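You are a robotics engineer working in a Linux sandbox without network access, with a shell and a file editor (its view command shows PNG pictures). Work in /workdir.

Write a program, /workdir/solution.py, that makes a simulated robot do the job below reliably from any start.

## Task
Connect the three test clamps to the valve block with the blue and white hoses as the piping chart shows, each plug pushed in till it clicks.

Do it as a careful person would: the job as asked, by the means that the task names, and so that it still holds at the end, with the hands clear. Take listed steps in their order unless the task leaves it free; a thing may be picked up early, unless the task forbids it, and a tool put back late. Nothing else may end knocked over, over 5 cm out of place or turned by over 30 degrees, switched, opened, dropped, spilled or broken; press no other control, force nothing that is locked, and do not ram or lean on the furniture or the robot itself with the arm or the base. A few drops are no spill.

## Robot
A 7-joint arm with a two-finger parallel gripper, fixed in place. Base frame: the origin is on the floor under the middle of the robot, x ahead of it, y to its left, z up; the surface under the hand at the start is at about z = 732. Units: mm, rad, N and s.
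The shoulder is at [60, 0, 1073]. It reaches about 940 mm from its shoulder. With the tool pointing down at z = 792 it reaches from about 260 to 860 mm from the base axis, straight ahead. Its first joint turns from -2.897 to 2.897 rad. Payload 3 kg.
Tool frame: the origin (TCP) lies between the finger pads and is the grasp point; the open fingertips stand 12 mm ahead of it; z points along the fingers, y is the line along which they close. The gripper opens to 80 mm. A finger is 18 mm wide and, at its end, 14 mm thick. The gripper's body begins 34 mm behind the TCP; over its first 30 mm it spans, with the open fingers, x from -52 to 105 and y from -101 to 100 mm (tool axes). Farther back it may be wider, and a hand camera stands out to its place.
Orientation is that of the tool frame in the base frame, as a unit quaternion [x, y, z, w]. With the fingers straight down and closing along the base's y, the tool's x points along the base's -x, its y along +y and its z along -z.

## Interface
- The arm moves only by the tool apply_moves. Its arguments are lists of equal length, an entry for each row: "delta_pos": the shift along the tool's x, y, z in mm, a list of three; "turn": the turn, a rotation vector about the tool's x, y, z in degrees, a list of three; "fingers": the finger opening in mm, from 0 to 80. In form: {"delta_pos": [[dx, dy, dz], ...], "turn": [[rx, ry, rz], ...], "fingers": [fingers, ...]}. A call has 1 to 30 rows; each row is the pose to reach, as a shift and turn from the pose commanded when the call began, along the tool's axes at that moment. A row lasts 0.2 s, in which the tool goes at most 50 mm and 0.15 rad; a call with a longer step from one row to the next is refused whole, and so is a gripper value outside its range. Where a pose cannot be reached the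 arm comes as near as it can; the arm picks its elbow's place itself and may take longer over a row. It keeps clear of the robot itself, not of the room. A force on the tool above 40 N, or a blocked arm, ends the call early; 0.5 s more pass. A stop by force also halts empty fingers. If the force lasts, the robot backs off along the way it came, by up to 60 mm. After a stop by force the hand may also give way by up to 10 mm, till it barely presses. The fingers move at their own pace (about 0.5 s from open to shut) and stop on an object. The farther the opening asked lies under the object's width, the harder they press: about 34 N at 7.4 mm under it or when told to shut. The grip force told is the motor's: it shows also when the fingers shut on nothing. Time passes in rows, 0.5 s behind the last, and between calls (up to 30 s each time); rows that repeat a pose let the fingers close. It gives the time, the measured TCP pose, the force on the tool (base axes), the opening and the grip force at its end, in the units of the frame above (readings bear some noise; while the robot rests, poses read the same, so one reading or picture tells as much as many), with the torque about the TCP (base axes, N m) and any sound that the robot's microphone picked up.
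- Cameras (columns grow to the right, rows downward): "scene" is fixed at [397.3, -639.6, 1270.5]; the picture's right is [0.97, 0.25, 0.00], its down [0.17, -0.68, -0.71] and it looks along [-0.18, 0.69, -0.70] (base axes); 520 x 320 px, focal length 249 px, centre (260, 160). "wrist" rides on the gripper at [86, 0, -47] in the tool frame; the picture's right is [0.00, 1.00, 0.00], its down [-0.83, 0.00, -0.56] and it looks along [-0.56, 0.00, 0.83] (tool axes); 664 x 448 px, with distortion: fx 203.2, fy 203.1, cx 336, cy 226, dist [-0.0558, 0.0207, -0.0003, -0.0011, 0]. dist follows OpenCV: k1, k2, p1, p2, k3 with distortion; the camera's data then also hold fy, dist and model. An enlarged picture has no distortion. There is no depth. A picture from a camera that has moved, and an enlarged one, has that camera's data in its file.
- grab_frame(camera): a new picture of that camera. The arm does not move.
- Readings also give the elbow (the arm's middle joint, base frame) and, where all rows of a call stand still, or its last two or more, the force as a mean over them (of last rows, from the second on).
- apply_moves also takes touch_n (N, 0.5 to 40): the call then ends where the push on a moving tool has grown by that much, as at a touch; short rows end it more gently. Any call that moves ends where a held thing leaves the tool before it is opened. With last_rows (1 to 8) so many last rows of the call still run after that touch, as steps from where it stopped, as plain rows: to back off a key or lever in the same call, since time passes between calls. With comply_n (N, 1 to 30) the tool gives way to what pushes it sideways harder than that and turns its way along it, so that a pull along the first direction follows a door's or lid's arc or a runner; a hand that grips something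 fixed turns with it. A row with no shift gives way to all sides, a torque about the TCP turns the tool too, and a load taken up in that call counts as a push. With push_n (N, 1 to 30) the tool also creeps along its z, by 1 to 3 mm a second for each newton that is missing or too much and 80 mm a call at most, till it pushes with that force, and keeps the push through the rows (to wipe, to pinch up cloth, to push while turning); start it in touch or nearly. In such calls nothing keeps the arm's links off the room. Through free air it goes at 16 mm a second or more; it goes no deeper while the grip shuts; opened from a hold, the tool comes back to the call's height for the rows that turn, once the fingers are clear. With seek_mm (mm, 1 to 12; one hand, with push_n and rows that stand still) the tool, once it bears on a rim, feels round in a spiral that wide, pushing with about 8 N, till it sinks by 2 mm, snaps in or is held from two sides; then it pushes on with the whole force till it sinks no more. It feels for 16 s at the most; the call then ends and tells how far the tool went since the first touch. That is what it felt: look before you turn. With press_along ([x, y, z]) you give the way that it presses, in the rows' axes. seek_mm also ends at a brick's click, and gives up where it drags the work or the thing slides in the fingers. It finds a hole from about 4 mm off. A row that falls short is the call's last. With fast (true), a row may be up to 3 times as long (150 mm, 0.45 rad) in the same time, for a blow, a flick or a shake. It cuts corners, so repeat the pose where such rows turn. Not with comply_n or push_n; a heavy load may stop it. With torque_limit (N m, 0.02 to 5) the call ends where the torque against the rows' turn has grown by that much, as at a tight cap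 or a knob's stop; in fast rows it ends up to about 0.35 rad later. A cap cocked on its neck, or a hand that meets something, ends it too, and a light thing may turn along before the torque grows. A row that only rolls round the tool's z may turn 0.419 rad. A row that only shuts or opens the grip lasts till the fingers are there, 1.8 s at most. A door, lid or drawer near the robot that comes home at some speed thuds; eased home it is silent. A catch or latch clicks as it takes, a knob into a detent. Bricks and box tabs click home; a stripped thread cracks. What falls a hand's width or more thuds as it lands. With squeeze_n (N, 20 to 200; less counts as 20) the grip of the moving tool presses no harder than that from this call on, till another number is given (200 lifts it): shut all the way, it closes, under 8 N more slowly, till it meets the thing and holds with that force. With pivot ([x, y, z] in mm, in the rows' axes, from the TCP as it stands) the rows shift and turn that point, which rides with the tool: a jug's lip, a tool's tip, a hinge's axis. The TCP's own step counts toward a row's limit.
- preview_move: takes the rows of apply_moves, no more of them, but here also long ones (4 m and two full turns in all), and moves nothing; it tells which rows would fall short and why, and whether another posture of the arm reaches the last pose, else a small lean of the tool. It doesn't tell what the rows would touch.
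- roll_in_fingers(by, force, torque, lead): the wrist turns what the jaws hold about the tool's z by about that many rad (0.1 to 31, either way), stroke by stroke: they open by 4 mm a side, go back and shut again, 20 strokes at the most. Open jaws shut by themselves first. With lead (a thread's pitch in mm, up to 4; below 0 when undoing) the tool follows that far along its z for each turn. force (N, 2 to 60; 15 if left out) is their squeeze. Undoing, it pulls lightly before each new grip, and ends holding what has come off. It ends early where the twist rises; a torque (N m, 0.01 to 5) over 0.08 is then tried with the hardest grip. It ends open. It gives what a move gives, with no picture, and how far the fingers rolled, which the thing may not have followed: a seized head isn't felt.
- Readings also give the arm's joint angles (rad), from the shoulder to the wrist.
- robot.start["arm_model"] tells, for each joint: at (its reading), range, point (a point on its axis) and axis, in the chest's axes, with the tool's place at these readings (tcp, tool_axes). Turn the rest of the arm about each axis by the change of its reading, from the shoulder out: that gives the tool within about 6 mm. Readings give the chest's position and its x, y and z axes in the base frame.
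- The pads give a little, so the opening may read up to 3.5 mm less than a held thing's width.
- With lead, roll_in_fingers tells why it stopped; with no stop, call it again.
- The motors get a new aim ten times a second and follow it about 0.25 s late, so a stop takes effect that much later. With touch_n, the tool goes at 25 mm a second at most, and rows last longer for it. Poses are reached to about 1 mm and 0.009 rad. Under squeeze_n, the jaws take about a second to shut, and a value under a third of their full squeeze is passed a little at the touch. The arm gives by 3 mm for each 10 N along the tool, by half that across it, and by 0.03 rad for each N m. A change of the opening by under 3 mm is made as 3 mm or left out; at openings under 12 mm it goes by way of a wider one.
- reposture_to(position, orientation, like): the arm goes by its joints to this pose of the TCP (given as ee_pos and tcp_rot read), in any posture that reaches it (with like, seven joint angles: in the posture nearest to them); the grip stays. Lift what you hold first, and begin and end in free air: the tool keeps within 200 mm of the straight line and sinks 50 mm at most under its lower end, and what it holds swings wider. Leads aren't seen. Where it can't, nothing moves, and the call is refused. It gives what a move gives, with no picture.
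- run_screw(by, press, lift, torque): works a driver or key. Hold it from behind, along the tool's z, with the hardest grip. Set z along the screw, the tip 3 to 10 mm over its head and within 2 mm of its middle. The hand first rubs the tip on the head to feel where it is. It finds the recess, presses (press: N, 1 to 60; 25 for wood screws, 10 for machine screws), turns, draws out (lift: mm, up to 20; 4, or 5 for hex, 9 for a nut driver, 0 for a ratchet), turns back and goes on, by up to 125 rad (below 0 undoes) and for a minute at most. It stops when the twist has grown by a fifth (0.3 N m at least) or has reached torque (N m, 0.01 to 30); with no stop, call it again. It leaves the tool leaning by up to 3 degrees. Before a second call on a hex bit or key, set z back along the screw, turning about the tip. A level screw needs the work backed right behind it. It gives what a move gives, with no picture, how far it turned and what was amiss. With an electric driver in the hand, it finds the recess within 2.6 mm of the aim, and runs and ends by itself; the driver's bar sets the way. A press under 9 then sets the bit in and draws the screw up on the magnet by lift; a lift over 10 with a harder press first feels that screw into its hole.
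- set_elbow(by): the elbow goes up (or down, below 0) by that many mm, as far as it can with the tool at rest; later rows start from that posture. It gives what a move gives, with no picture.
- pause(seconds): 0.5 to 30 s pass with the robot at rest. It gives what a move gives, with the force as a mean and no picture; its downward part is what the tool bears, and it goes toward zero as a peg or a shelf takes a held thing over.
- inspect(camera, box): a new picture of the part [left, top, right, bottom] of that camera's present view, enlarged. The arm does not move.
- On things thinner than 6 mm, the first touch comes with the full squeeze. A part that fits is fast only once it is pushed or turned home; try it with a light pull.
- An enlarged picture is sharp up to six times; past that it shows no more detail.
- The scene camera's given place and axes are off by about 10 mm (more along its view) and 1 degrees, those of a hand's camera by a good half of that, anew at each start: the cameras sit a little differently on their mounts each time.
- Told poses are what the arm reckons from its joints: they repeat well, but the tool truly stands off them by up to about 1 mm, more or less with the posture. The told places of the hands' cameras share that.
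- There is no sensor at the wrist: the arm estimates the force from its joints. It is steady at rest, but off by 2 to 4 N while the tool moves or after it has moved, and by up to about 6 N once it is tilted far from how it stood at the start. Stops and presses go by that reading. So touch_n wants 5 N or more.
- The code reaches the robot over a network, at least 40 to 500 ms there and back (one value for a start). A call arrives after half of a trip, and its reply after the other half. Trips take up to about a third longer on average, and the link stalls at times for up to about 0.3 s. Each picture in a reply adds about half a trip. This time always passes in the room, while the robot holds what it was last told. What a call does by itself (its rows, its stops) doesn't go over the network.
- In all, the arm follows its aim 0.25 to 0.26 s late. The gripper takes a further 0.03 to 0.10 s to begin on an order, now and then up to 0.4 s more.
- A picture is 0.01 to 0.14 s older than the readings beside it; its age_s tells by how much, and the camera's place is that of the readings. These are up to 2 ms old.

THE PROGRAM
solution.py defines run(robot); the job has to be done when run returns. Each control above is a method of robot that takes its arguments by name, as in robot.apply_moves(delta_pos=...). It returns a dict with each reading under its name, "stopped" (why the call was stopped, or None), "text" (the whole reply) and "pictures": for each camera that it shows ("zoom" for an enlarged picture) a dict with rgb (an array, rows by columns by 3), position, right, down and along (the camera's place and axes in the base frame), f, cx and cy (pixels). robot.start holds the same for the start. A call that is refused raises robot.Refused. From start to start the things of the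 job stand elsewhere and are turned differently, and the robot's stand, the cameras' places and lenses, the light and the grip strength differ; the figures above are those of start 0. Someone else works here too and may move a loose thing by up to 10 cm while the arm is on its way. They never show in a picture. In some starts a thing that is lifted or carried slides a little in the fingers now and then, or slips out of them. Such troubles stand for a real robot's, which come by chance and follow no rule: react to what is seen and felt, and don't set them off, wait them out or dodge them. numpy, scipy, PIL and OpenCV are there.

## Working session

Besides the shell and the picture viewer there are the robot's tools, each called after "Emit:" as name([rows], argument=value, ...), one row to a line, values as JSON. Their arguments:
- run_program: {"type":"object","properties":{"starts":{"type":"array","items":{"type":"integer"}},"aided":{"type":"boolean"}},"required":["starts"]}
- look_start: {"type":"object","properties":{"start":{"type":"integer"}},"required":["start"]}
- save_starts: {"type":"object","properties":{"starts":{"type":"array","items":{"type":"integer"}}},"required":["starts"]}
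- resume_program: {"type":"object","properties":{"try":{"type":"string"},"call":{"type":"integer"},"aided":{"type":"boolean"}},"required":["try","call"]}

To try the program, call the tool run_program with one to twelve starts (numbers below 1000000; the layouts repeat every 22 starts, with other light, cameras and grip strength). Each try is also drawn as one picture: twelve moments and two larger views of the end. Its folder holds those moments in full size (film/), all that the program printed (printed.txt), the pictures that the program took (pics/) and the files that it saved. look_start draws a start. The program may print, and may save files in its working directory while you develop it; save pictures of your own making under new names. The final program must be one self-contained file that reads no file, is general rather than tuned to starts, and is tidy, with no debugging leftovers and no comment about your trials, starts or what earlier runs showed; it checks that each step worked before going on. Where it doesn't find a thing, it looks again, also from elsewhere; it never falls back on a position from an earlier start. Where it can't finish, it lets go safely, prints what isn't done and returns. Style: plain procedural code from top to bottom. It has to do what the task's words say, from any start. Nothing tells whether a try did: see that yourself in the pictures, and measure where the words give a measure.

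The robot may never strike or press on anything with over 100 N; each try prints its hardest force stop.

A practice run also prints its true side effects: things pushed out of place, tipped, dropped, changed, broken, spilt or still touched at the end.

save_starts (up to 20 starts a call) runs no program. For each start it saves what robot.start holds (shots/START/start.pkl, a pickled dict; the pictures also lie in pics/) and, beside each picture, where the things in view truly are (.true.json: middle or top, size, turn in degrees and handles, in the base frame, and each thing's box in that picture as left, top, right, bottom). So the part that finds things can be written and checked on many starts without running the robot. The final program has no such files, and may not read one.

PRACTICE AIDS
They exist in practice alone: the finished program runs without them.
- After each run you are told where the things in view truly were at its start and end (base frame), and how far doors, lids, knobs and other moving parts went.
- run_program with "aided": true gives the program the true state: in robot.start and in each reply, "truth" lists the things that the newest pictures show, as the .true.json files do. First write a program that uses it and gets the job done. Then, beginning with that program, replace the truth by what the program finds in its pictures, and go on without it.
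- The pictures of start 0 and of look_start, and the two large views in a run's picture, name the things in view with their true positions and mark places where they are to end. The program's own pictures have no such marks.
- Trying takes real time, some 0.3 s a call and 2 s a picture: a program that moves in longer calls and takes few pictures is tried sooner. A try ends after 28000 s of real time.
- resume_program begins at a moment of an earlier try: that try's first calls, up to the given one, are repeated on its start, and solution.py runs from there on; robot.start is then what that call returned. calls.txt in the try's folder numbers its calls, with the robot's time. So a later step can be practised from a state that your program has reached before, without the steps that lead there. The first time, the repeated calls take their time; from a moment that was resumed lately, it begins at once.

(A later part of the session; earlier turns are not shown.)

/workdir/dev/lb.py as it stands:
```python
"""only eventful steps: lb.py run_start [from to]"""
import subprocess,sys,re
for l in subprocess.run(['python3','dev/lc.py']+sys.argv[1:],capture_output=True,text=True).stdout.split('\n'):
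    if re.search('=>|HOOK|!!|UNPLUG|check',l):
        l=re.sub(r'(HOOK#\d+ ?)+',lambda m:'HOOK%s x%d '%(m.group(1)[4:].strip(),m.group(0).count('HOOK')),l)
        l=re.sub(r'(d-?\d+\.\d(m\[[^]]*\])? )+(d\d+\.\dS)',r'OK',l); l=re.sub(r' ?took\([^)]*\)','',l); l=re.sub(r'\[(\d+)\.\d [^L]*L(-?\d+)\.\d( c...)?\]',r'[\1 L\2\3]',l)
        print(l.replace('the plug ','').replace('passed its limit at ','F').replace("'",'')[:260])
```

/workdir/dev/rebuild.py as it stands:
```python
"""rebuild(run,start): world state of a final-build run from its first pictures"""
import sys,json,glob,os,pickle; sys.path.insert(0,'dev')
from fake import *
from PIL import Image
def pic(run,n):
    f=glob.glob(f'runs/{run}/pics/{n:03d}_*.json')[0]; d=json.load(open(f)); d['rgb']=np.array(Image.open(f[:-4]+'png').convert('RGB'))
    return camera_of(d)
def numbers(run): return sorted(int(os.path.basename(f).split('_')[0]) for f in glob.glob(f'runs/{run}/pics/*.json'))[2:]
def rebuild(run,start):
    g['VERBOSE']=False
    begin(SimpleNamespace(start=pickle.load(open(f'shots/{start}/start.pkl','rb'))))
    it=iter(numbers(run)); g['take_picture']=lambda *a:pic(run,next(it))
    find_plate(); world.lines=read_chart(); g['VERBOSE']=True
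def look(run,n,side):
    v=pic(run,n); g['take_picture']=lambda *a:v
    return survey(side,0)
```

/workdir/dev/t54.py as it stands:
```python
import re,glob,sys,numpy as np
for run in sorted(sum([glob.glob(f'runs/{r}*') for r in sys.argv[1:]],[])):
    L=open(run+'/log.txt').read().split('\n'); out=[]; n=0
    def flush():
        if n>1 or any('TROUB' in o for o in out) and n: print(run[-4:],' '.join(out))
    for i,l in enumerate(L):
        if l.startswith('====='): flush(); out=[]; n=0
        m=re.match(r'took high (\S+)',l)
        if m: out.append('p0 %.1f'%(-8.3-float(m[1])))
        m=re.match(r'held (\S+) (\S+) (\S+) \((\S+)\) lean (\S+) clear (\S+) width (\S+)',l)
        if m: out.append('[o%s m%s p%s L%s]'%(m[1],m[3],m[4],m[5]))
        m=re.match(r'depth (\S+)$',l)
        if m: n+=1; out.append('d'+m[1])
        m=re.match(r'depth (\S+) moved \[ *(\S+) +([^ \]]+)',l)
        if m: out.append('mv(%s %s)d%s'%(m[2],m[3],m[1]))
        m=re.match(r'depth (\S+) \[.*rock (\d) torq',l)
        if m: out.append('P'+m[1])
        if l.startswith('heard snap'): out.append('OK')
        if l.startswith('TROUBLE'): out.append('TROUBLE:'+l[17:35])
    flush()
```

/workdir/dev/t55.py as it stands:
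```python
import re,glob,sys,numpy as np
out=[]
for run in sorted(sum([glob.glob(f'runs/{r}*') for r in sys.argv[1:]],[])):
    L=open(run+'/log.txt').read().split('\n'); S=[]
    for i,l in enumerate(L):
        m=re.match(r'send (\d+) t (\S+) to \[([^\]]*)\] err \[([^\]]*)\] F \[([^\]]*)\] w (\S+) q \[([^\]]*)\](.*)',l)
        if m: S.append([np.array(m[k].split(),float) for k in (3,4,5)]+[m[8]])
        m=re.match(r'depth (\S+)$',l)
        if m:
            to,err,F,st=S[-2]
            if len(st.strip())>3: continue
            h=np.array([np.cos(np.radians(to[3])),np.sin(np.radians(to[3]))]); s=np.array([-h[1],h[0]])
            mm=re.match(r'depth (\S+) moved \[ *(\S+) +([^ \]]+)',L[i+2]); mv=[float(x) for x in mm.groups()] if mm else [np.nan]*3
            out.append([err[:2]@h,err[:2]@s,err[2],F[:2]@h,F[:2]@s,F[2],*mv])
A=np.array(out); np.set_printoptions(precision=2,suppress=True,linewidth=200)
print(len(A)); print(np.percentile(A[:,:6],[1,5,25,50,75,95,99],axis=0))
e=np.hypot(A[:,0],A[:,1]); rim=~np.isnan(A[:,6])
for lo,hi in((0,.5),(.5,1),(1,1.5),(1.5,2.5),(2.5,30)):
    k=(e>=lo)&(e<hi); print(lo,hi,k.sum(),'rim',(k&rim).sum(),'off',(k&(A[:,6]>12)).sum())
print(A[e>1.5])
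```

Emit:
run_program(starts=[1320,1322,1323,1324,1325,1326,1327,1329,1332,1333,1334,1341])

```text
start 1320: the program ran to its end; ended at 1318 s after 458 calls; force stops 0; side effects: none; picture: runs/058_start1320/film.png
truly, at the start (base frame, mm): blue test hose middle [443.0, 248.0, 724.0]; blue hose plug middle [557.0, 248.0, 728.0], turned 170.0 degrees; blue hose plug middle [549.0, 207.0, 728.0], turned 170.0 degrees; blue test hose middle [443.0, 411.0, 725.0]; blue hose plug middle [542.0, 467.0, 728.0], turned -162.0 degrees; blue hose plug middle [554.0, 429.0, 729.0], turned -62.0 degrees; blue test hose middle [706.0, -250.0, 729.0]; blue hose plug middle [807.0, -201.0, 728.0], turned 162.0 degrees; blue hose plug middle [793.0, -241.0, 728.0], turned 156.0 degrees; white test hose middle [575.0, 394.0, 724.0]; white hose plug middle [677.0, 344.0, 728.0], turned 144.0 degrees; white hose plug middle [652.0, 310.0, 728.0], turned 144.0 degrees; white test hose middle [579.0, -260.0, 724.0]; white hose plug middle [688.0, -227.0, 728.0], turned -172.0 degrees; white hose plug middle [692.0, -268.0, 728.0], turned -176.0 degrees; white test hose middle [641.0, -385.0, 724.0]
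truly, at the end (base frame, mm): blue test hose middle [583.0, 108.0, 859.0]; blue hose plug middle [488.0, 142.0, 794.0], turned 179.0 degrees; blue hose plug middle [622.0, 24.0, 783.0], turned -124.0 degrees; blue test hose middle [568.0, 45.0, 794.0]; blue hose plug middle [622.0, 124.0, 783.0], turned -91.0 degrees; blue hose plug middle [488.0, 24.0, 794.0], turned 109.0 degrees; blue test hose middle [519.0, -110.0, 803.0]; blue hose plug middle [488.0, -94.0, 794.0], turned -169.0 degrees; blue hose plug middle [622.0, -76.0, 783.0], turned -74.0 degrees; white test hose middle [579.0, 16.0, 829.0]; white hose plug middle [488.0, -24.0, 794.0], turned -58.0 degrees; white hose plug middle [622.0, 76.0, 783.0], turned -56.0 degrees; white test hose middle [563.0, -96.0, 884.0]; white hose plug middle [622.0, -124.0, 783.0], turned -29.0 degrees; white hose plug middle [488.0, -142.0, 794.0], turned -165.0 degrees; white test hose middle [575.0, 60.0, 870.0]
1B to Y IN: the plug was taken badly; trying again
3A to Z OUT: the plug was taken badly; trying again
3A to Z OUT: the plug was taken badly; trying again
All six hoses are connected.

start 1322: the program ran to its end; ended at 1206 s after 454 calls; force stops 0; side effects: none; picture: runs/058_start1322/film.png
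truly, at the start (base frame, mm): blue test hose middle [175.0, 673.0, 732.0]; blue hose plug middle [258.0, 747.0, 728.0], turned -149.0 degrees; blue hose plug middle [280.0, 711.0, 728.0], turned -150.0 degrees; blue test hose middle [152.0, 751.0, 724.0]; blue hose plug middle [227.0, 836.0, 728.0], turned -142.0 degrees; blue hose plug middle [253.0, 803.0, 728.0], turned -142.0 degrees; blue test hose middle [519.0, 193.0, 724.0]; blue hose plug middle [573.0, 293.0, 728.0], turned -129.0 degrees; blue hose plug middle [605.0, 267.0, 728.0], turned -130.0 degrees; white test hose middle [108.0, 609.0, 724.0]; white hose plug middle [166.0, 706.0, 728.0], turned -132.0 degrees; white hose plug middle [197.0, 678.0, 728.0], turned -131.0 degrees; white test hose middle [394.0, 218.0, 724.0]; white hose plug middle [481.0, 294.0, 728.0], turned -157.0 degrees; white hose plug middle [498.0, 255.0, 728.0], turned -157.0 degrees; white test hose middle [611.0, 225.0, 724.0]
truly, at the end (base frame, mm): blue test hose middle [323.0, 405.0, 881.0]; blue hose plug middle [387.0, 422.0, 783.0], turned 11.0 degrees; blue hose plug middle [306.0, 314.0, 794.0], turned -89.0 degrees; blue test hose middle [181.0, 480.0, 828.0]; blue hose plug middle [246.0, 563.0, 783.0], turned -14.0 degrees; blue hose plug middle [222.0, 397.0, 794.0], turned -26.0 degrees; blue test hose middle [225.0, 531.0, 856.0]; blue hose plug middle [139.0, 481.0, 794.0], turned -61.0 degrees; blue hose plug middle [317.0, 492.0, 783.0], turned -134.0 degrees; white test hose middle [261.0, 484.0, 873.0]; white hose plug middle [173.0, 447.0, 794.0], turned -72.0 degrees; white hose plug middle [351.0, 458.0, 783.0], turned -76.0 degrees; white test hose middle [306.0, 435.0, 810.0]; white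 hose plug middle [256.0, 363.0, 794.0], turned -28.0 degrees; white hose plug middle [280.0, 529.0, 783.0], turned -14.0 degrees; white test hose middle [336.0, 359.0, 868.0]
3B to Z IN: the plug was taken badly; trying again
3B to Z IN: the plug was taken badly; trying again
All six hoses are connected.

start 1323: the program ran to its end; ended at 975 s after 406 calls; force stops 0; side effects: none; picture: runs/058_start1323/film.png
truly, at the start (base frame, mm): blue test hose middle [317.0, 574.0, 724.0]; blue hose plug middle [376.0, 669.0, 728.0], turned -138.0 degrees; blue hose plug middle [409.0, 643.0, 728.0], turned -131.0 degrees; blue test hose middle [60.0, 648.0, 724.0]; blue hose plug middle [143.0, 726.0, 728.0], turned -148.0 degrees; blue hose plug middle [165.0, 690.0, 728.0], turned -148.0 degrees; blue test hose middle [653.0, 98.0, 724.0]; blue hose plug middle [712.0, 195.0, 728.0], turned -132.0 degrees; blue hose plug middle [743.0, 167.0, 728.0], turned -132.0 degrees; white test hose middle [274.0, 519.0, 728.0]; white hose plug middle [348.0, 608.0, 728.0], turned -32.0 degrees; white hose plug middle [371.0, 574.0, 728.0], turned 40.0 degrees; white test hose middle [558.0, 168.0, 724.0]; white hose plug middle [632.0, 253.0, 728.0], turned -142.0 degrees; white hose plug middle [658.0, 220.0, 728.0], turned -142.0 degrees; white test hose middle [743.0, -31.0, 724.0]
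truly, at the end (base frame, mm): blue test hose middle [368.0, 457.0, 850.0]; blue hose plug middle [458.0, 422.0, 783.0], turned 43.0 degrees; blue hose plug middle [280.0, 410.0, 794.0], turned -80.0 degrees; blue test hose middle [347.0, 400.0, 858.0]; blue hose plug middle [388.0, 492.0, 783.0], turned -15.0 degrees; blue hose plug middle [364.0, 326.0, 794.0], turned -66.0 degrees; blue test hose middle [502.0, 301.0, 893.0]; blue hose plug middle [447.0, 243.0, 795.0], turned -131.0 degrees; blue hose plug middle [529.0, 350.0, 783.0], turned -159.0 degrees; white test hose middle [367.0, 387.0, 844.0]; white hose plug middle [421.0, 458.0, 783.0], turned -21.0 degrees; white hose plug middle [397.0, 293.0, 794.0], turned -86.0 degrees; white test hose middle [518.0, 288.0, 888.0]; white hose plug middle [563.0, 317.0, 783.0], turned -46.0 degrees; white hose plug middle [481.0, 210.0, 794.0], turned -138.0 degrees; white test hose middle [396.0, 417.0, 874.0]
1B to Y IN: the plug was taken badly; trying again
All six hoses are connected.

start 1324: the program ran to its end; ended at 1603 s after 587 calls; force stops 0; side effects: none; picture: runs/058_start1324/film.png
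truly, at the start (base frame, mm): blue test hose middle [420.0, 295.0, 724.0]; blue hose plug middle [531.0, 320.0, 728.0], turned -178.0 degrees; blue hose plug middle [532.0, 278.0, 728.0], turned -178.0 degrees; blue test hose middle [282.0, 491.0, 724.0]; blue hose plug middle [396.0, 483.0, 728.0], turned 165.0 degrees; blue hose plug middle [385.0, 442.0, 728.0], turned 165.0 degrees; blue test hose middle [394.0, -277.0, 724.0]; blue hose plug middle [507.0, -263.0, 728.0], turned 177.0 degrees; blue hose plug middle [505.0, -305.0, 728.0], turned 177.0 degrees; white test hose middle [493.0, 380.0, 724.0]; white hose plug middle [607.0, 384.0, 728.0], turned 171.0 degrees; white hose plug middle [600.0, 342.0, 728.0], turned 171.0 degrees; white test hose middle [317.0, -169.0, 724.0]; white hose plug middle [434.0, -177.0, 728.0], turned 152.0 degrees; white hose plug middle [414.0, -213.0, 728.0], turned 151.0 degrees; white test hose middle [390.0, -410.0, 724.0]
truly, at the end (base frame, mm): blue test hose middle [433.0, 138.0, 854.0]; blue hose plug middle [338.0, 192.0, 794.0], turned -111.0 degrees; blue hose plug middle [472.0, 74.0, 783.0], turned -31.0 degrees; blue test hose middle [388.0, 172.0, 807.0]; blue hose plug middle [472.0, 174.0, 783.0], turned -59.0 degrees; blue hose plug middle [338.0, 74.0, 794.0], turned -34.0 degrees; blue test hose middle [403.0, 29.0, 857.0]; blue hose plug middle [472.0, -26.0, 783.0], turned -32.0 degrees; blue hose plug middle [338.0, -44.0, 794.0], turned -80.0 degrees; white test hose middle [382.0, 108.0, 820.0]; white hose plug middle [338.0, 26.0, 794.0], turned 7.0 degrees; white hose plug middle [472.0, 126.0, 783.0], turned -114.0 degrees; white test hose middle [407.0, -66.0, 880.0]; white hose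 plug middle [338.0, -91.0, 794.0], turned -43.0 degrees; white hose plug middle [472.0, -74.0, 783.0], turned -103.0 degrees; white test hose middle [359.0, 74.0, 857.0]
2B to X IN: the plug did not click into port X IN; trying again
3A to Z OUT: the plug was taken badly; trying again
3A to Z OUT: the plug was taken badly; trying again
3B to Z IN: the fingers did not close on a hose; trying again
All six hoses are connected.

start 1325: the program ran to its end; ended at 1074 s after 414 calls; force stops 0; side effects: none; picture: runs/058_start1325/film.png
truly, at the start (base frame, mm): blue test hose middle [523.0, 298.0, 724.0]; blue hose plug middle [577.0, 259.0, 728.0], turned -161.0 degrees; blue hose plug middle [587.0, 218.0, 728.0], turned -168.0 degrees; blue test hose middle [362.0, 516.0, 724.0]; blue hose plug middle [468.0, 557.0, 728.0], turned -170.0 degrees; blue hose plug middle [475.0, 515.0, 728.0], turned -171.0 degrees; blue test hose middle [344.0, -205.0, 724.0]; blue hose plug middle [457.0, -208.0, 728.0], turned 168.0 degrees; blue hose plug middle [449.0, -249.0, 728.0], turned 168.0 degrees; white test hose middle [471.0, 469.0, 724.0]; white hose plug middle [587.0, 451.0, 728.0], turned 142.0 degrees; white hose plug middle [561.0, 418.0, 728.0], turned 141.0 degrees; white test hose middle [474.0, -103.0, 724.0]; white hose plug middle [583.0, -76.0, 728.0], turned 152.0 degrees; white hose plug middle [562.0, -112.0, 728.0], turned 148.0 degrees; white test hose middle [326.0, -391.0, 724.0]
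truly, at the end (base frame, mm): blue test hose middle [426.0, 222.0, 820.0]; blue hose plug middle [338.0, 242.0, 794.0], turned -102.0 degrees; blue hose plug middle [472.0, 124.0, 783.0], turned 64.0 degrees; blue test hose middle [374.0, 221.0, 811.0]; blue hose plug middle [472.0, 224.0, 783.0], turned -44.0 degrees; blue hose plug middle [338.0, 123.0, 794.0], turned -100.0 degrees; blue test hose middle [378.0, -34.0, 806.0]; blue hose plug middle [338.0, 6.0, 794.0], turned 26.0 degrees; blue hose plug middle [472.0, 24.0, 783.0], turned -150.0 degrees; white test hose middle [419.0, 97.0, 813.0]; white hose plug middle [338.0, 76.0, 794.0], turned -54.0 degrees; white hose plug middle [472.0, 176.0, 783.0], turned -58.0 degrees; white test hose middle [410.0, 17.0, 850.0]; white hose plug middle [338.0, -42.0, 794.0], turned 99.0 degrees; white hose plug middle [472.0, -24.0, 783.0], turned -105.0 degrees; white test hose middle [358.0, 105.0, 844.0]
2B to X IN: the plug was held up or lost over port X IN; trying again
All six hoses are connected.

start 1326: the program ran to its end; ended at 1633 s after 642 calls; force stops 2, the hardest at 48 N; side effects: none; picture: runs/058_start1326/film.png
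truly, at the start (base frame, mm): blue test hose middle [334.0, 274.0, 724.0]; blue hose plug middle [440.0, 313.0, 728.0], turned -170.0 degrees; blue hose plug middle [447.0, 272.0, 728.0], turned -170.0 degrees; blue test hose middle [514.0, 439.0, 724.0]; blue hose plug middle [621.0, 477.0, 728.0], turned -171.0 degrees; blue hose plug middle [628.0, 436.0, 728.0], turned -171.0 degrees; blue test hose middle [472.0, -237.0, 726.0]; blue hose plug middle [584.0, -246.0, 728.0], turned 163.0 degrees; blue hose plug middle [574.0, -287.0, 728.0], turned 166.0 degrees; white test hose middle [545.0, 361.0, 724.0]; white hose plug middle [659.0, 355.0, 728.0], turned 166.0 degrees; white hose plug middle [649.0, 314.0, 728.0], turned 166.0 degrees; white test hose middle [450.0, -174.0, 729.0]; white hose plug middle [562.0, -153.0, 728.0], turned 162.0 degrees; white hose plug middle [542.0, -190.0, 728.0], turned 147.0 degrees; white test hose middle [445.0, -412.0, 724.0]
truly, at the end (base frame, mm): blue test hose middle [487.0, 183.0, 798.0]; blue hose plug middle [388.0, 192.0, 794.0], turned 80.0 degrees; blue hose plug middle [522.0, 73.0, 784.0], turned 105.0 degrees; blue test hose middle [423.0, 128.0, 795.0]; blue hose plug middle [388.0, 74.0, 795.0], turned -59.0 degrees; blue hose plug middle [522.0, 174.0, 783.0], turned 95.0 degrees; blue test hose middle [474.0, -44.0, 875.0]; blue hose plug middle [388.0, -44.0, 794.0], turned -39.0 degrees; blue hose plug middle [522.0, -26.0, 783.0], turned -130.0 degrees; white test hose middle [475.0, 92.0, 881.0]; white hose plug middle [522.0, 126.0, 783.0], turned 152.0 degrees; white hose plug middle [388.0, 26.0, 794.0], turned -158.0 degrees; white test hose middle [425.0, -47.0, 873.0]; white hose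 plug middle [522.0, -74.0, 783.0], turned -105.0 degrees; white hose plug middle [388.0, -92.0, 794.0], turned -104.0 degrees; white test hose middle [478.0, 112.0, 809.0]
2B to X IN: the hand was held up on its way; trying again
1B to Y IN: the plug was held up or lost over port 1B; trying again
3A to Z OUT: the plug was taken badly; trying again
3B to Z IN: the plug was taken badly; trying again
3B to Z IN: the plug was taken badly; trying again
All six hoses are connected.

start 1327: the program ran to its end; ended at 1637 s after 625 calls; force stops 1, the hardest at 44 N; side effects: none; picture: runs/058_start1327/film.png
truly, at the start (base frame, mm): blue test hose middle [212.0, 630.0, 732.0]; blue hose plug middle [319.0, 651.0, 728.0], turned -166.0 degrees; blue hose plug middle [326.0, 610.0, 728.0], turned -168.0 degrees; blue test hose middle [-103.0, 735.0, 724.0]; blue hose plug middle [-13.0, 805.0, 728.0], turned -153.0 degrees; blue hose plug middle [6.0, 768.0, 728.0], turned -153.0 degrees; blue test hose middle [502.0, 322.0, 724.0]; blue hose plug middle [545.0, 430.0, 728.0], turned -139.0 degrees; blue hose plug middle [573.0, 399.0, 728.0], turned -139.0 degrees; white test hose middle [135.0, 600.0, 724.0]; white hose plug middle [172.0, 707.0, 728.0], turned -120.0 degrees; white hose plug middle [208.0, 686.0, 728.0], turned -121.0 degrees; white test hose middle [355.0, 199.0, 724.0]; white hose plug middle [437.0, 282.0, 728.0], turned -170.0 degrees; white hose plug middle [447.0, 241.0, 728.0], turned -167.0 degrees; white test hose middle [611.0, 194.0, 724.0]
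truly, at the end (base frame, mm): blue test hose middle [223.0, 534.0, 846.0]; blue hose plug middle [139.0, 481.0, 794.0], turned -67.0 degrees; blue hose plug middle [317.0, 492.0, 783.0], turned -53.0 degrees; blue test hose middle [193.0, 491.0, 871.0]; blue hose plug middle [246.0, 563.0, 783.0], turned -104.0 degrees; blue hose plug middle [222.0, 398.0, 795.0], turned 86.0 degrees; blue test hose middle [353.0, 330.0, 855.0]; blue hose plug middle [388.0, 421.0, 783.0], turned 15.0 degrees; blue hose plug middle [306.0, 314.0, 794.0], turned 19.0 degrees; white test hose middle [221.0, 454.0, 841.0]; white hose plug middle [280.0, 529.0, 784.0], turned -9.0 degrees; white hose plug middle [256.0, 364.0, 795.0], turned -31.0 degrees; white test hose middle [355.0, 358.0, 880.0]; white hose plug middle [421.0, 388.0, 783.0], turned -45.0 degrees; white hose plug middle [340.0, 280.0, 794.0], turned -105.0 degrees; white test hose middle [240.0, 502.0, 860.0]
2B to X IN: the hand is caught in a hose; trying again
1A to Y OUT: the plug was held up or lost over port Y OUT; trying again
3A to Z OUT: the fingers met something beside the plug; trying again
All six hoses are connected.

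start 1329: the program ran to its end; ended at 1264 s after 478 calls; force stops 0; side effects: none; picture: runs/058_start1329/film.png
truly, at the start (base frame, mm): blue test hose middle [424.0, 402.0, 724.0]; blue hose plug middle [537.0, 396.0, 728.0], turned 166.0 degrees; blue hose plug middle [527.0, 356.0, 728.0], turned 166.0 degrees; blue test hose middle [515.0, 527.0, 724.0]; blue hose plug middle [626.0, 528.0, 728.0], turned 175.0 degrees; blue hose plug middle [623.0, 487.0, 728.0], turned 175.0 degrees; blue test hose middle [317.0, -175.0, 724.0]; blue hose plug middle [429.0, -157.0, 728.0], turned 178.0 degrees; blue hose plug middle [428.0, -199.0, 728.0], turned 178.0 degrees; white test hose middle [412.0, 493.0, 724.0]; white hose plug middle [525.0, 485.0, 728.0], turned 165.0 degrees; white hose plug middle [514.0, 444.0, 728.0], turned 165.0 degrees; white test hose middle [373.0, -86.0, 724.0]; white hose plug middle [484.0, -67.0, 728.0], turned 179.0 degrees; white hose plug middle [484.0, -109.0, 728.0], turned 179.0 degrees; white test hose middle [444.0, -299.0, 724.0]
truly, at the end (base frame, mm): blue test hose middle [439.0, 270.0, 853.0]; blue hose plug middle [338.0, 292.0, 794.0], turned -110.0 degrees; blue hose plug middle [472.0, 174.0, 783.0], turned -120.0 degrees; blue test hose middle [378.0, 282.0, 832.0]; blue hose plug middle [472.0, 274.0, 783.0], turned -59.0 degrees; blue hose plug middle [338.0, 173.0, 794.0], turned -106.0 degrees; blue test hose middle [405.0, 48.0, 877.0]; blue hose plug middle [472.0, 74.0, 783.0], turned 16.0 degrees; blue hose plug middle [338.0, 56.0, 794.0], turned -17.0 degrees; white test hose middle [391.0, 213.0, 876.0]; white hose plug middle [472.0, 226.0, 783.0], turned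 -110.0 degrees; white hose plug middle [338.0, 126.0, 794.0], turned -105.0 degrees; white test hose middle [412.0, 53.0, 876.0]; white hose plug middle [338.0, 8.0, 794.0], turned -15.0 degrees; white hose plug middle [472.0, 26.0, 783.0], turned -67.0 degrees; white test hose middle [436.0, 230.0, 864.0]
All six hoses are connected.

start 1332: the program ran to its end; ended at 1051 s after 407 calls; force stops 0; side effects: none; picture: runs/058_start1332/film.png
truly, at the start (base frame, mm): blue test hose middle [438.0, 332.0, 724.0]; blue hose plug middle [487.0, 455.0, 729.0], turned -69.0 degrees; blue hose plug middle [565.0, 303.0, 728.0], turned -156.0 degrees; blue test hose middle [458.0, 491.0, 724.0]; blue hose plug middle [570.0, 514.0, 728.0], turned -179.0 degrees; blue hose plug middle [570.0, 472.0, 728.0], turned 179.0 degrees; blue test hose middle [520.0, -277.0, 724.0]; blue hose plug middle [616.0, -216.0, 728.0], turned -158.0 degrees; blue hose plug middle [632.0, -255.0, 728.0], turned -158.0 degrees; white test hose middle [560.0, 369.0, 724.0]; white hose plug middle [654.0, 432.0, 728.0], turned -157.0 degrees; white hose plug middle [671.0, 394.0, 728.0], turned -156.0 degrees; white test hose middle [373.0, -127.0, 724.0]; white hose plug middle [487.0, -127.0, 728.0], turned 169.0 degrees; white hose plug middle [479.0, -169.0, 728.0], turned 169.0 degrees; white test hose middle [415.0, -302.0, 726.0]
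truly, at the end (base frame, mm): blue test hose middle [507.0, 134.0, 822.0]; blue hose plug middle [522.0, 224.0, 783.0], turned -117.0 degrees; blue hose plug middle [388.0, 124.0, 794.0], turned -75.0 degrees; blue test hose middle [473.0, 205.0, 873.0]; blue hose plug middle [388.0, 242.0, 794.0], turned -110.0 degrees; blue hose plug middle [522.0, 124.0, 783.0], turned -175.0 degrees; blue test hose middle [436.0, -19.0, 868.0]; blue hose plug middle [388.0, 6.0, 794.0], turned -30.0 degrees; blue hose plug middle [522.0, 24.0, 783.0], turned -174.0 degrees; white test hose middle [416.0, 174.0, 836.0]; white hose plug middle [388.0, 76.0, 794.0], turned -35.0 degrees; white hose plug middle [522.0, 176.0, 783.0], turned -45.0 degrees; white test hose middle [444.0, 29.0, 856.0]; white hose plug middle [522.0, -24.0, 783.0], turned -89.0 degrees; white hose plug middle [388.0, -42.0, 794.0], turned -157.0 degrees; white test hose middle [450.0, 150.0, 874.0]
2A to X OUT: the plug was taken badly; trying again
2A to X OUT: the plug was taken badly; trying again
All six hoses are connected.

start 1333: the program ran to its end; ended at 1972 s after 704 calls; force stops 2, the hardest at 40 N; side effects: none; picture: runs/058_start1333/film.png
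truly, at the start (base frame, mm): blue test hose middle [97.0, 640.0, 726.0]; blue hose plug middle [195.0, 687.0, 728.0], turned -165.0 degrees; blue hose plug middle [215.0, 652.0, 728.0], turned -162.0 degrees; blue test hose middle [-38.0, 737.0, 724.0]; blue hose plug middle [43.0, 816.0, 728.0], turned -146.0 degrees; blue hose plug middle [67.0, 781.0, 728.0], turned -146.0 degrees; blue test hose middle [488.0, 165.0, 724.0]; blue hose plug middle [558.0, 255.0, 728.0], turned -138.0 degrees; blue hose plug middle [586.0, 223.0, 728.0], turned -138.0 degrees; white test hose middle [75.0, 700.0, 726.0]; white hose plug middle [154.0, 783.0, 728.0], turned -143.0 degrees; white hose plug middle [176.0, 748.0, 728.0], turned 131.0 degrees; white test hose middle [421.0, 226.0, 724.0]; white hose plug middle [486.0, 319.0, 728.0], turned -136.0 degrees; white hose plug middle [516.0, 289.0, 728.0], turned -136.0 degrees; white test hose middle [618.0, 154.0, 724.0]
truly, at the end (base frame, mm): blue test hose middle [336.0, 339.0, 794.0]; blue hose plug middle [388.0, 421.0, 783.0], turned 73.0 degrees; blue hose plug middle [306.0, 314.0, 794.0], turned -153.0 degrees; blue test hose middle [183.0, 481.0, 845.0]; blue hose plug middle [246.0, 563.0, 783.0], turned -15.0 degrees; blue hose plug middle [222.0, 397.0, 795.0], turned -108.0 degrees; blue test hose middle [222.0, 546.0, 857.0]; blue hose plug middle [317.0, 492.0, 783.0], turned -70.0 degrees; blue hose plug middle [139.0, 481.0, 794.0], turned -72.0 degrees; white test hose middle [224.0, 480.0, 854.0]; white hose plug middle [280.0, 529.0, 783.0], turned -109.0 degrees; white hose plug middle [256.0, 363.0, 795.0], turned -79.0 degrees; white test hose middle [254.0, 506.0, 863.0]; white hose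 plug middle [351.0, 458.0, 783.0], turned -9.0 degrees; white hose plug middle [173.0, 447.0, 794.0], turned -70.0 degrees; white test hose middle [342.0, 375.0, 870.0]
1B to Y IN: the plug was taken badly; trying again
1B to Y IN: the plug slipped out; trying again
1B to Y IN: the fingers did not close on a hose; trying again
1B to Y IN: the fingers did not close on a hose; trying again
1B to Y IN: the fingers did not close on a hose; trying again
1B to Y IN: the fingers did not close on a hose; trying again
1B to Y IN: the fingers did not close on a hose; trying again
1B to Y IN: the plug slipped out; trying again
2A to X OUT: no blue hose was found that can be taken; trying again
2B to X IN: the plug is not where it was seen; trying again
1A to Y OUT: the plug in port Y OUT could not be gripped; trying again
All six hoses are connected.

start 1334: the program ran to its end; ended at 1101 s after 428 calls; force stops 0; side effects: none; picture: runs/058_start1334/film.png
truly, at the start (base frame, mm): blue test hose middle [477.0, 323.0, 724.0]; blue hose plug middle [579.0, 366.0, 728.0], turned -162.0 degrees; blue hose plug middle [592.0, 326.0, 728.0], turned -160.0 degrees; blue test hose middle [468.0, 505.0, 724.0]; blue hose plug middle [582.0, 499.0, 728.0], turned 166.0 degrees; blue hose plug middle [572.0, 458.0, 728.0], turned 166.0 degrees; blue test hose middle [428.0, -273.0, 726.0]; blue hose plug middle [515.0, -200.0, 728.0], turned -115.0 degrees; blue hose plug middle [536.0, -237.0, 728.0], turned -148.0 degrees; white test hose middle [546.0, 367.0, 725.0]; white hose plug middle [657.0, 375.0, 728.0], turned 178.0 degrees; white hose plug middle [656.0, 333.0, 728.0], turned 174.0 degrees; white test hose middle [573.0, -106.0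, 725.0]; white hose plug middle [624.0, -16.0, 728.0], turned 176.0 degrees; white hose plug middle [610.0, -46.0, 728.0], turned 5.0 degrees; white test hose middle [392.0, -290.0, 727.0]
truly, at the end (base frame, mm): blue test hose middle [472.0, 198.0, 870.0]; blue hose plug middle [388.0, 242.0, 794.0], turned -111.0 degrees; blue hose plug middle [522.0, 124.0, 783.0], turned -175.0 degrees; blue test hose middle [423.0, 193.0, 841.0]; blue hose plug middle [522.0, 224.0, 783.0], turned -59.0 degrees; blue hose plug middle [388.0, 124.0, 794.0], turned -70.0 degrees; blue test hose middle [446.0, 58.0, 879.0]; blue hose plug middle [522.0, 24.0, 783.0], turned 30.0 degrees; blue hose plug middle [388.0, 6.0, 794.0], turned -149.0 degrees; white test hose middle [470.0, 104.0, 854.0]; white hose plug middle [388.0, 76.0, 794.0], turned 58.0 degrees; white hose plug middle [522.0, 176.0, 783.0], turned -116.0 degrees; white test hose middle [410.0, 11.0, 845.0]; white hose plug middle [522.0, -24.0, 783.0], turned -105.0 degrees; white hose plug middle [388.0, -42.0, 794.0], turned -106.0 degrees; white test hose middle [479.0, 170.0, 878.0]
1B to Y IN: the fingers did not close on a hose; trying again
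2A to X OUT: the plug was taken badly; trying again
3B to Z IN: the plug was taken badly; trying again
All six hoses are connected.

start 1341: the program ran to its end; ended at 976 s after 399 calls; force stops 0; side effects: none; picture: runs/058_start1341/film.png
truly, at the start (base frame, mm): blue test hose middle [205.0, 545.0, 726.0]; blue hose plug middle [289.0, 622.0, 728.0], turned -89.0 degrees; blue hose plug middle [309.0, 587.0, 728.0], turned -148.0 degrees; blue test hose middle [88.0, 683.0, 724.0]; blue test hose middle [723.0, 268.0, 724.0]; blue hose plug middle [782.0, 365.0, 728.0], turned -131.0 degrees; blue hose plug middle [814.0, 338.0, 728.0], turned -131.0 degrees; white test hose middle [152.0, 575.0, 726.0]; white test hose middle [572.0, 247.0, 724.0]; white hose plug middle [648.0, 334.0, 728.0], turned -147.0 degrees; white hose plug middle [671.0, 298.0, 728.0], turned -147.0 degrees; white test hose middle [758.0, 204.0, 724.0]; white hose plug middle [825.0, 296.0, 728.0], turned -137.0 degrees; white hose plug middle [853.0, 265.0, 728.0], turned -138.0 degrees; piping chart middle [644.0, 577.0, 853.0], turned -47.0 degrees
truly, at the end (base frame, mm): blue test hose middle [362.0, 529.0, 865.0]; blue hose plug middle [280.0, 481.0, 794.0], turned -64.0 degrees; blue hose plug middle [458.0, 492.0, 783.0], turned -131.0 degrees; blue test hose middle [325.0, 505.0, 850.0]; blue hose plug middle [388.0, 563.0, 783.0], turned -60.0 degrees; blue hose plug middle [364.0, 397.0, 794.0], turned -86.0 degrees; blue test hose middle [470.0, 397.0, 886.0]; blue hose plug middle [529.0, 421.0, 783.0], turned 15.0 degrees; blue hose plug middle [447.0, 314.0, 794.0], turned -126.0 degrees; white test hose middle [357.0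, 459.0, 855.0]; white hose plug middle [422.0, 529.0, 783.0], turned -16.0 degrees; white hose plug middle [398.0, 363.0, 794.0], turned -131.0 degrees; white test hose middle [490.0, 362.0, 882.0]; white hose plug middle [563.0, 387.0, 783.0], turned -22.0 degrees; white hose plug middle [481.0, 280.0, 794.0], turned -90.0 degrees; white test hose middle [386.0, 475.0, 867.0]
2A to X OUT: the fingers did not close on a plug; trying again
All six hoses are connected.
```

```bash
cd /workdir; cp -r src /tmp/src_058; python3 dev/t47.py 058 | tail -3; for r in runs/058*; do echo "## $r"; python3 dev/lb.py ${r#runs/}; done
```

```text
## runs/058_start1320
#13 t124 1A Y OUT blue 1A: UNPLUG#14 !!pop@#15 #16[40 L-0] 1A,y325,t115 #17[40 L-0] OK
#29 t373 1B Y IN white 1B: #32[44 L-5] => was taken badly
#66 t904 Z OUT 3A blue Z OUT: #69[38 L-18] => was taken badly
#70 t943 Z OUT 3A blue Z OUT: #73[38 L-18] => was taken badly
#86 t1190 Z IN 3B white Z IN: #89[38 L-1] #90[39 L0] OK check []
## runs/058_start1322
#30 t326 X OUT 2A blue -: aside#30 #35[38 L0] XOUT,y250,t85 !!thud@#35 #36[39 L-0] OK
#71 t915 Z IN 3B white Z IN: aside#71 aside#72 aside#73 #77[45 L-5] => was taken badly
#78 t1067 Z IN 3B white Z IN: #81[43 L-4] => was taken badly
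#82 t1100 Z IN 3B white Z IN: #85[41 L-1] #86[42 L0] OK check []
## runs/058_start1323
#17 t128 1B Y IN white -: aside#17 #21[43 L-0] => was taken badly
#62 t709 Z OUT 3A blue Z OUT: aside#62 #66[35 L-13] #67[36 L-17] OK HOOK#67 x4 
#73 t874 Z IN 3B white Z IN: #76[37 L-2] #77[39 L-0] OK check []
## runs/058_start1324
#37 t396 X IN 2B white -: #41[37 L-2] XIN,y295,t90 #42[19 L-44 c0.0] #43[39 L-0] d3.3 d9.3 d9.3 d9.7 d10.8 d11.6 #44[37 L-44 c0.4] #45[37 L-4] d4.1 d9.5 d9.5 d9.7 d10.1 d10.1 #46[36 L-3] d3.0 d9.3 d9.4 d9.6 d9.8 d10.4 => did not click into port X IN
#52 t679 X IN 2B white X IN: aside#52 aside#53 aside#54 UNPLUG#55 !!pop@#56 #57[40 L-3] XIN,y300,t85 #58[40 L-0] OK
#69 t1032 Z OUT 3A blue 3A: UNPLUG#70 !!pop@#71 #72[40 L-2] ZOUT,y330,t-80 #73[39 L-5] OK
#74 t1107 Z OUT 3A blue Z OUT: => was taken badly
#77 t1144 Z OUT 3A blue Z OUT: => was taken badly
#86 t1274 Z IN 3B white -: aside#86 => the fingers did not close on a hose
#93 t1391 Z IN 3B white 3B: aside#93 aside#94 #98[37 L1] #99[38 L-0] OK check []
## runs/058_start1325
#39 t430 X IN 2B white -: #43[37 L-3] XIN,y245,t85 #44[38 L-1] d2.9 d9.3 d10.7 d13.9 #45[37 L-2] => was held up or lost over port X IN
#61 t719 Z OUT 3A blue Z OUT: UNPLUG#62 !!pop@#63 #64[40 L-6] ZOUT,y340,t-80 #65[40 L-5] OK
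#77 t949 Z IN 3B white 3B: #80[38 L-3] #81[39 L-2] OK check []
## runs/058_start1326
#12 t76 1A Y OUT blue 1A: UNPLUG#13 !!pop@#14 #15[39 L-2] 1A,y325,t105 #16[40 L-1] OK
#17 t147 1A Y OUT blue 1A: UNPLUG#18 !!pop@#19 #20[40 L-2] 1A,y300,t110 #21[40 L-0] OK
#57 t750 X IN 2B white X IN: !!F48@#56 => the hand was held up on its way check [2B, 3A, 3B, Y IN, Z IN, Z OUT]
#60 t768 1B Y IN white 1B: UNPLUG#61 !!pop@#62 #63[41 L1] 1B,y255,t85 #64[41 L0] d4.4 d8.6 d10.4 d13.9 #65[37 L2] !!F46@#65 => was held up or lost over port 1B
#89 t1231 Z OUT 3A blue 3A: aside#89 #93[45 L-6] => was taken badly
#99 t1364 Z IN 3B white -: #102[50 L38 c0.3] => was taken badly
#103 t1400 Z IN 3B white -: #106[43 L-13] => was taken badly
#113 t1521 Z IN 3B white 3B: #116[40 L-3] #117[41 L-0] OK check []
## runs/058_start1327
#39 t432 X IN 2B white -: #43[38 L0] XIN,y245,t85 #44[40 L-44 c0.5] #45[40 L3] OK HOOK#45 x3 SHRUG HOOK#45 x5 SHRUG HOOK#45 x1 => the hand is caught in a hose HOOK#45 x3 SHRUG HOOK#45 x2 !!pop@#45 check [2B, 3A, 3B, Y OUT, Z IN, Z OUT]
#49 t632 1A Y OUT blue 1A: UNPLUG#50 !!pop@#51 #52[40 L5] 1A,y315,t85 #53[41 L7] OK
#54 t726 1A Y OUT blue 1A: UNPLUG#55 !!pop@#56 #57[39 L2] 1A,y315,t90 #58[39 L2] OK
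#59 t799 1A Y OUT blue 1A: UNPLUG#60 !!pop@#61 #62[39 L2] 1A,y315,t80 #63[39 L-1] OK
#64 t877 1A Y OUT blue 1A: UNPLUG#65 !!pop@#66 #67[39 L2] 1A,y315,t95 #68[41 L2] OK
#69 t956 1A Y OUT blue 1A: #72[42 L-2] #73[44 L-3] d3.1 d7.9 d8.0 d10.9 d13.9 HOOK#73 x1 #74[41 L-4] !!F44@#74 => was held up or lost over port Y OUT
#92 t1339 Z OUT 3A blue Z OUT: => the fingers met something beside the plug
#105 t1526 Z IN 3B white Z IN: #108[36 L0] #109[38 L4] OK check []
## runs/058_start1329
#55 t668 Z OUT 3A blue Z OUT: UNPLUG#56 !!pop@#57 #58[41 L-4] ZOUT,y340,t-80 #59[40 L-1] OK
#65 t811 Z IN 3B white -: aside#65 #69[38 L-4] 3B,y255,t-95 #70[39 L-6] d4.1 d9.3 d10.6 d15.2 HOOK#70 x1 #71[36 L-10] OK
#72 t929 Z IN 3B white 3B: aside#72 aside#73 aside#74 UNPLUG#75 !!pop@#76 #77[42 L-1] 3B,y340,t-90 #78[40 L-5] OK
#79 t1108 Z IN 3B white 3B: aside#79 #83[37 L-4] #84[39 L0] OK check []
## runs/058_start1332
#29 t300 X OUT 2A blue -: #32[45 L-3] => was taken badly
#33 t337 X OUT 2A blue -: #36[44 L-0] => was taken badly
#75 t902 Z IN 3B white 3B: aside#75 #79[37 L0] #80[39 L2] OK check []
## runs/058_start1333
#23 t251 1B Y IN white 1B: !!F40@#25 => was taken badly
#26 t290 1B Y IN white 1B: !!left the tool@#28 => slipped out
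#29 t322 1B Y IN white 1B: aside#29 => the fingers did not close on a hose
#30 t350 1B Y IN white 1B: aside#30 => the fingers did not close on a hose
#31 t380 1B Y IN white 1B: aside#31 !!F40@#31 => the fingers did not close on a hose
#32 t410 1B Y IN white 1B: aside#32 => the fingers did not close on a hose
#33 t438 1B Y IN white 1B: aside#33 => the fingers did not close on a hose
#34 t469 1B Y IN white 1B: !!left the tool@#36 => slipped out
#37 t500 1B Y IN white 1B: UNPLUG#38 !!pop@#39 #40[39 L-5] 1B,y255,t55 #41[40 L-2] OK
#48 t689 X OUT 2A blue -: aside#48 aside#49 aside#50 aside#51 => no blue hose was found that can be taken
#65 t1029 X IN 2B white -: #69[37 L-4] XIN,y245,t70 #70[39 L-1] OK HOOK#70 x3 
#71 t1120 X IN 2B white X IN: => is not where it was seen
#89 t1392 Z OUT 3A blue Z OUT: aside#89 UNPLUG#90 !!pop@#91 #92[40 L-0] ZOUT,y230,t-85 #93[39 L-4] OK
#104 t1646 Z IN 3B white Z IN: #107[38 L-2] #108[40 L-0] OK check [] UNPLUG#119 => in port Y OUT could not be gripped HOOK#119 x2 SHRUG HOOK#119 x2 check [] UNPLUG#130 !!pop@#131 #132[39 L-7] OK check []
## runs/058_start1334
#23 t240 1B Y IN white 1B: aside#23 => the fingers did not close on a hose
#29 t336 X OUT 2A blue -: #32[44 L-4] => was taken badly
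#67 t862 Z IN 3B white -: aside#67 #71[39 L-38 c0.5] => was taken badly
#77 t989 Z IN 3B white 3B: #80[37 L0] #81[38 L-1] OK check []
## runs/058_start1341
#32 t345 X OUT 2A blue X OUT: => the fingers did not close on a plug
#68 t851 Z IN 3B white Z IN: #71[36 L1] #72[39 L2] OK check []Traceback (most recent call last):
  File "/workdir/dev/t47.py", line 21, in <module>
    if __name__=='__main__': sheet([strip(v,p,n) for r in sys.argv[1:] for n,v,p in lows(r)])
                             ~~~~~^^^^^^^^^^^^^^^^^^^^^^^^^^^^^^^^^^^^^^^^^^^^^^^^^^^^^^^^^^^
  File "/workdir/dev/t47.py", line 20, in sheet
    cv2.imwrite(f,np.vstack([np.hstack(ims[k:k+c]) for k in range(0,len(ims),c)]))
                  ~~~~~~~~~^^^^^^^^^^^^^^^^^^^^^^^^^^^^^^^^^^^^^^^^^^^^^^^^^^^^^^
    return _nx.concatenate(arrs, 0, dtype=dtype, casting=casting)
           ~~~~~~~~~~~~~~~^^^^^^^^^^^^^^^^^^^^^^^^^^^^^^^^^^^^^^^
ValueError: need at least one array to concatenate
```

```bash
cd /workdir && python3 dev/t50.py 058 | head -20; python3 dev/t55.py 058 | head -14; python3 dev/t54.py 058 | cut -c1-300; grep -c resync runs/058*/log.txt | tr '\n' ' '
```

```text
165 first tries; on rim 29 failed 12
('1A', '1') 19 rim 3 fail 0 nearer -9.1 sd 2.0 yaw 300.0
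('1B', '1') 15 rim 2 fail 2 nearer -9.0 sd 1.8 yaw 255.0
('2A', '2') 12 rim 0 fail 0 nearer -9.3 sd 1.4 yaw 245.0
('2B', '2') 12 rim 0 fail 0 nearer -10.1 sd 2.2 yaw 245.0
('3A', '1') 3 rim 0 fail 1 nearer -7.9 sd 0.8 yaw 255.0
('3A', '2') 10 rim 2 fail 0 nearer -9.9 sd 3.0 yaw 270.0
('3B', '1') 7 rim 1 fail 1 nearer -8.7 sd 2.0 yaw 255.0
('3B', '2') 6 rim 1 fail 0 nearer -11.3 sd 1.5 yaw 270.0
('X IN', '1') 15 rim 4 fail 4 nearer -9.0 sd 2.1 yaw 245.0
('X OUT', '1') 12 rim 2 fail 1 nearer -8.6 sd 2.3 yaw 250.0
('Y IN', '2') 13 rim 4 fail 0 nearer -10.3 sd 3.6 yaw 305.0
('Y OUT', '2') 14 rim 3 fail 2 nearer -9.8 sd 1.4 yaw 290.0
('Z IN', '1') 6 rim 1 fail 0 nearer -7.7 sd 1.5 yaw 210.0
('Z IN', '2') 6 rim 1 fail 0 nearer -10.0 sd 1.3 yaw 262.5
('Z OUT', '1') 13 rim 5 fail 1 nearer -8.2 sd 1.4 yaw 315.0
('Z OUT', '2') 2 rim 0 fail 0 nearer -12.6 sd 0.2 yaw 262.5
1327 53 1A 1 315 [41.0, 0.6, -9.2, -7.0, 7.2, 0.85] 2.3 [9.5, -0.25, -1.05] True
1327 58 1A 1 315 [39.8, 1.0, -11.1, -8.6, 2.1, 0.9] 2.1 [9.7, 0.17, -0.95] True
1327 63 1A 1 315 [39.3, 0.1, -8.6, -8.6, -1.4, 0.89] 2.5 [9.0, -0.37, -1.15] True
176
[[-0.78 -0.72 -0.67 -3.26 -4.11 -2.48]
 [-0.49 -0.56 -0.48 -2.4  -2.94 -1.7 ]
 [-0.21 -0.19 -0.24 -1.24 -1.42 -0.8 ]
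 [ 0.05  0.04  0.03 -0.4  -0.17  0.1 ]
 [ 0.24  0.26  0.28  0.78  0.71  0.8 ]
 [ 0.59  0.55  0.56  3.65  1.84  2.52]
 [ 0.79  0.76  0.79  5.15  2.41  2.92]]
0 0.5 118 rim 23 off 0
0.5 1 56 rim 10 off 0
1 1.5 1 rim 0 off 0
1.5 2.5 1 rim 1 off 1
2.5 30 0 rim 0 off 0
[[ 2.23  0.39 -0.34 21.46  2.72 -2.4  12.5  14.44  1.89]]
1320 p0 -8.2 [o38.2 m-4.7 p-8.2 L1.0] [o38.5 m-8.2 p-8.2 L-2.1] d-4.8 mv(-2.49 0.73)d0.5 [o37.8 m-7.7 p-8.7 L-0.0] d0.0 mv(0.48 -0.3)d8.8 P9.8 P10.0 OK
1324 p0 -8.1 [o37.4 m-3.1 p-8.1 L-2.6] [o19.5 m-22.1 p-8.1 L-44.4] [o39.6 m-8.4 p-8.1 L-0.0] d3.3 P9.3 P9.3 P9.7 P10.8 P11.6 [o37.7 m-12.9 p-8.2 L-44.4] [o37.4 m-8.9 p-8.2 L-4.3] d4.1 P9.5 P9.5 P9.7 P10.1 P10.1 [o36.8 m-12.2 p-10.2 L-3.6] d3.0 P9.3 P9.4 P9.6 P9.8 P10.4 TROUBLE:did not click into
1325 p0 -8.9 [o37.4 m-4.0 p-8.7 L-3.3] [o38.8 m-10.7 p-8.7 L-1.4] d2.9 P9.3 P10.7 P13.9 [o37.2 m-8.3 p-9.5 L-2.9] TROUBLE:was held up or los
1326 p0 -9.3 [o43.0 m-3.1 p-9.1 L-2.6] [o44.3 m-3.3 p-9.1 L2.1] d0.8 mv(-3.12 -0.58)d5.3 P9.1 P9.2 P11.3 P14.8 [o39.9 m-5.9 p-6.7 L-0.7] d0.5 mv(14.44 1.89)d12.5 [o40.7 m-6.8 p-8.1 L0.7] d0.1 mv(-4.28 -0.19)d4.5 P7.5 P7.6 P10.7 OK
1326 [o41.9 m-10.5 p-8.3 L1.4] [o41.8 m-10.5 p-8.5 L0.7] d4.4 P8.6 P10.4 P13.9 [o37.9 m-14.6 p-8.6 L2.1] TROUBLE:was held up or los
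1326 p0 -8.7 [o42.8 m-1.3 p-8.6 L-2.6] [o45.9 m-8.8 p-8.6 L-0.7] d1.3 mv(-3.29 0.5)d8.5 P9.6 P10.5 P13.9 [o42.1 m-7.1 p-8.8 L-2.9] d1.0 mv(-1.77 0.39)d8.2 P9.5 P10.0 OK
1326 p0 -8.3 [o37.8 m-6.3 p-8.3 L-5.5] [o38.3 m-8.3 p-8.3 L-0.7] d3.7 P8.4 P9.9 P16.2 [o35.5 m-14.4 p-8.4 L2.9] d1.0 mv(2.86 -0.65)d9.7 P10.7 OK
1327 p0 -7.9 [o38.3 m-5.7 p-8.0 L0.3] [o40.2 m-8.0 p-8.0 L-44.4] [o40.1 m-6.0 p-8.0 L3.6] d0.5 mv(-1.44 -0.59)d7.4 P7.7 P7.7 P10.8 OK TROUBLE:is caught in a hos
1327 p0 -8.9 [o42.6 m-3.5 p-8.8 L-2.6] [o44.5 m-7.8 p-8.8 L-3.6] d3.1 P7.9 P8.0 P10.9 P13.9 [o41.7 m-5.6 p-9.4 L-4.3] TROUBLE:was held up or los
1329 p0 -9.1 [o41.7 m-4.5 p-9.0 L-9.0] [o42.7 m-9.0 p-9.0 L-10.7] d3.6 P10.2 P11.4 P15.2 [o37.6 m-10.8 p-10.6 L-9.3] d4.7 P10.8 OK
1329 p0 -8.9 [o38.7 m-4.6 p-8.8 L-4.0] [o39.8 m-6.8 p-8.8 L-6.4] d4.1 P9.3 P10.6 P15.2 [o36.7 m-17.8 p-9.8 L-10.7] d1.5 mv(2.39 -1.2)d10.3 P11.0 OK
1333 p0 -8.9 [o38.0 m-4.5 p-8.8 L-2.6] [o40.6 m-12.8 p-8.8 L-0.0] d5.0 P10.3 OK TROUBLE:in port Y OUT coul [o39.7 m-5.8 p-8.3 L-7.2] d3.4 P7.7 P7.7 P10.9 OK
1334 p0 -8.7 [o38.8 m-5.1 p-8.6 L0.0] [o40.0 m-11.4 p-8.6 L-1.4] d4.6 P10.1 P11.7 P13.4 P13.8 [o35.4 m-11.1 p-9.6 L-5.0] d3.7 P10.2 OK
1341 p0 -7.9 [o38.4 m-3.3 p-8.0 L-4.7] [o39.9 m-7.0 p-8.0 L-7.2] d3.6 P7.7 P8.0 P9.7 P10.6 P12.7 [o37.7 m-7.6 p-9.4 L-10.0] d4.2 P8.7 P9.2 OK
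runs/058_start1320/log.txt:4 runs/058_start1322/log.txt:6 runs/058_start1323/log.txt:4 runs/058_start1324/log.txt:4 runs/058_start1325/log.txt:3 runs/058_start1326/log.txt:5 runs/058_start1327/log.txt:12 runs/058_start1329/log.txt:1 runs/058_start1332/log.txt:4 runs/058_start1333/log.txt:14 runs/058_start1334/log.txt:2 runs/058_start1341/log.txt:1 
```

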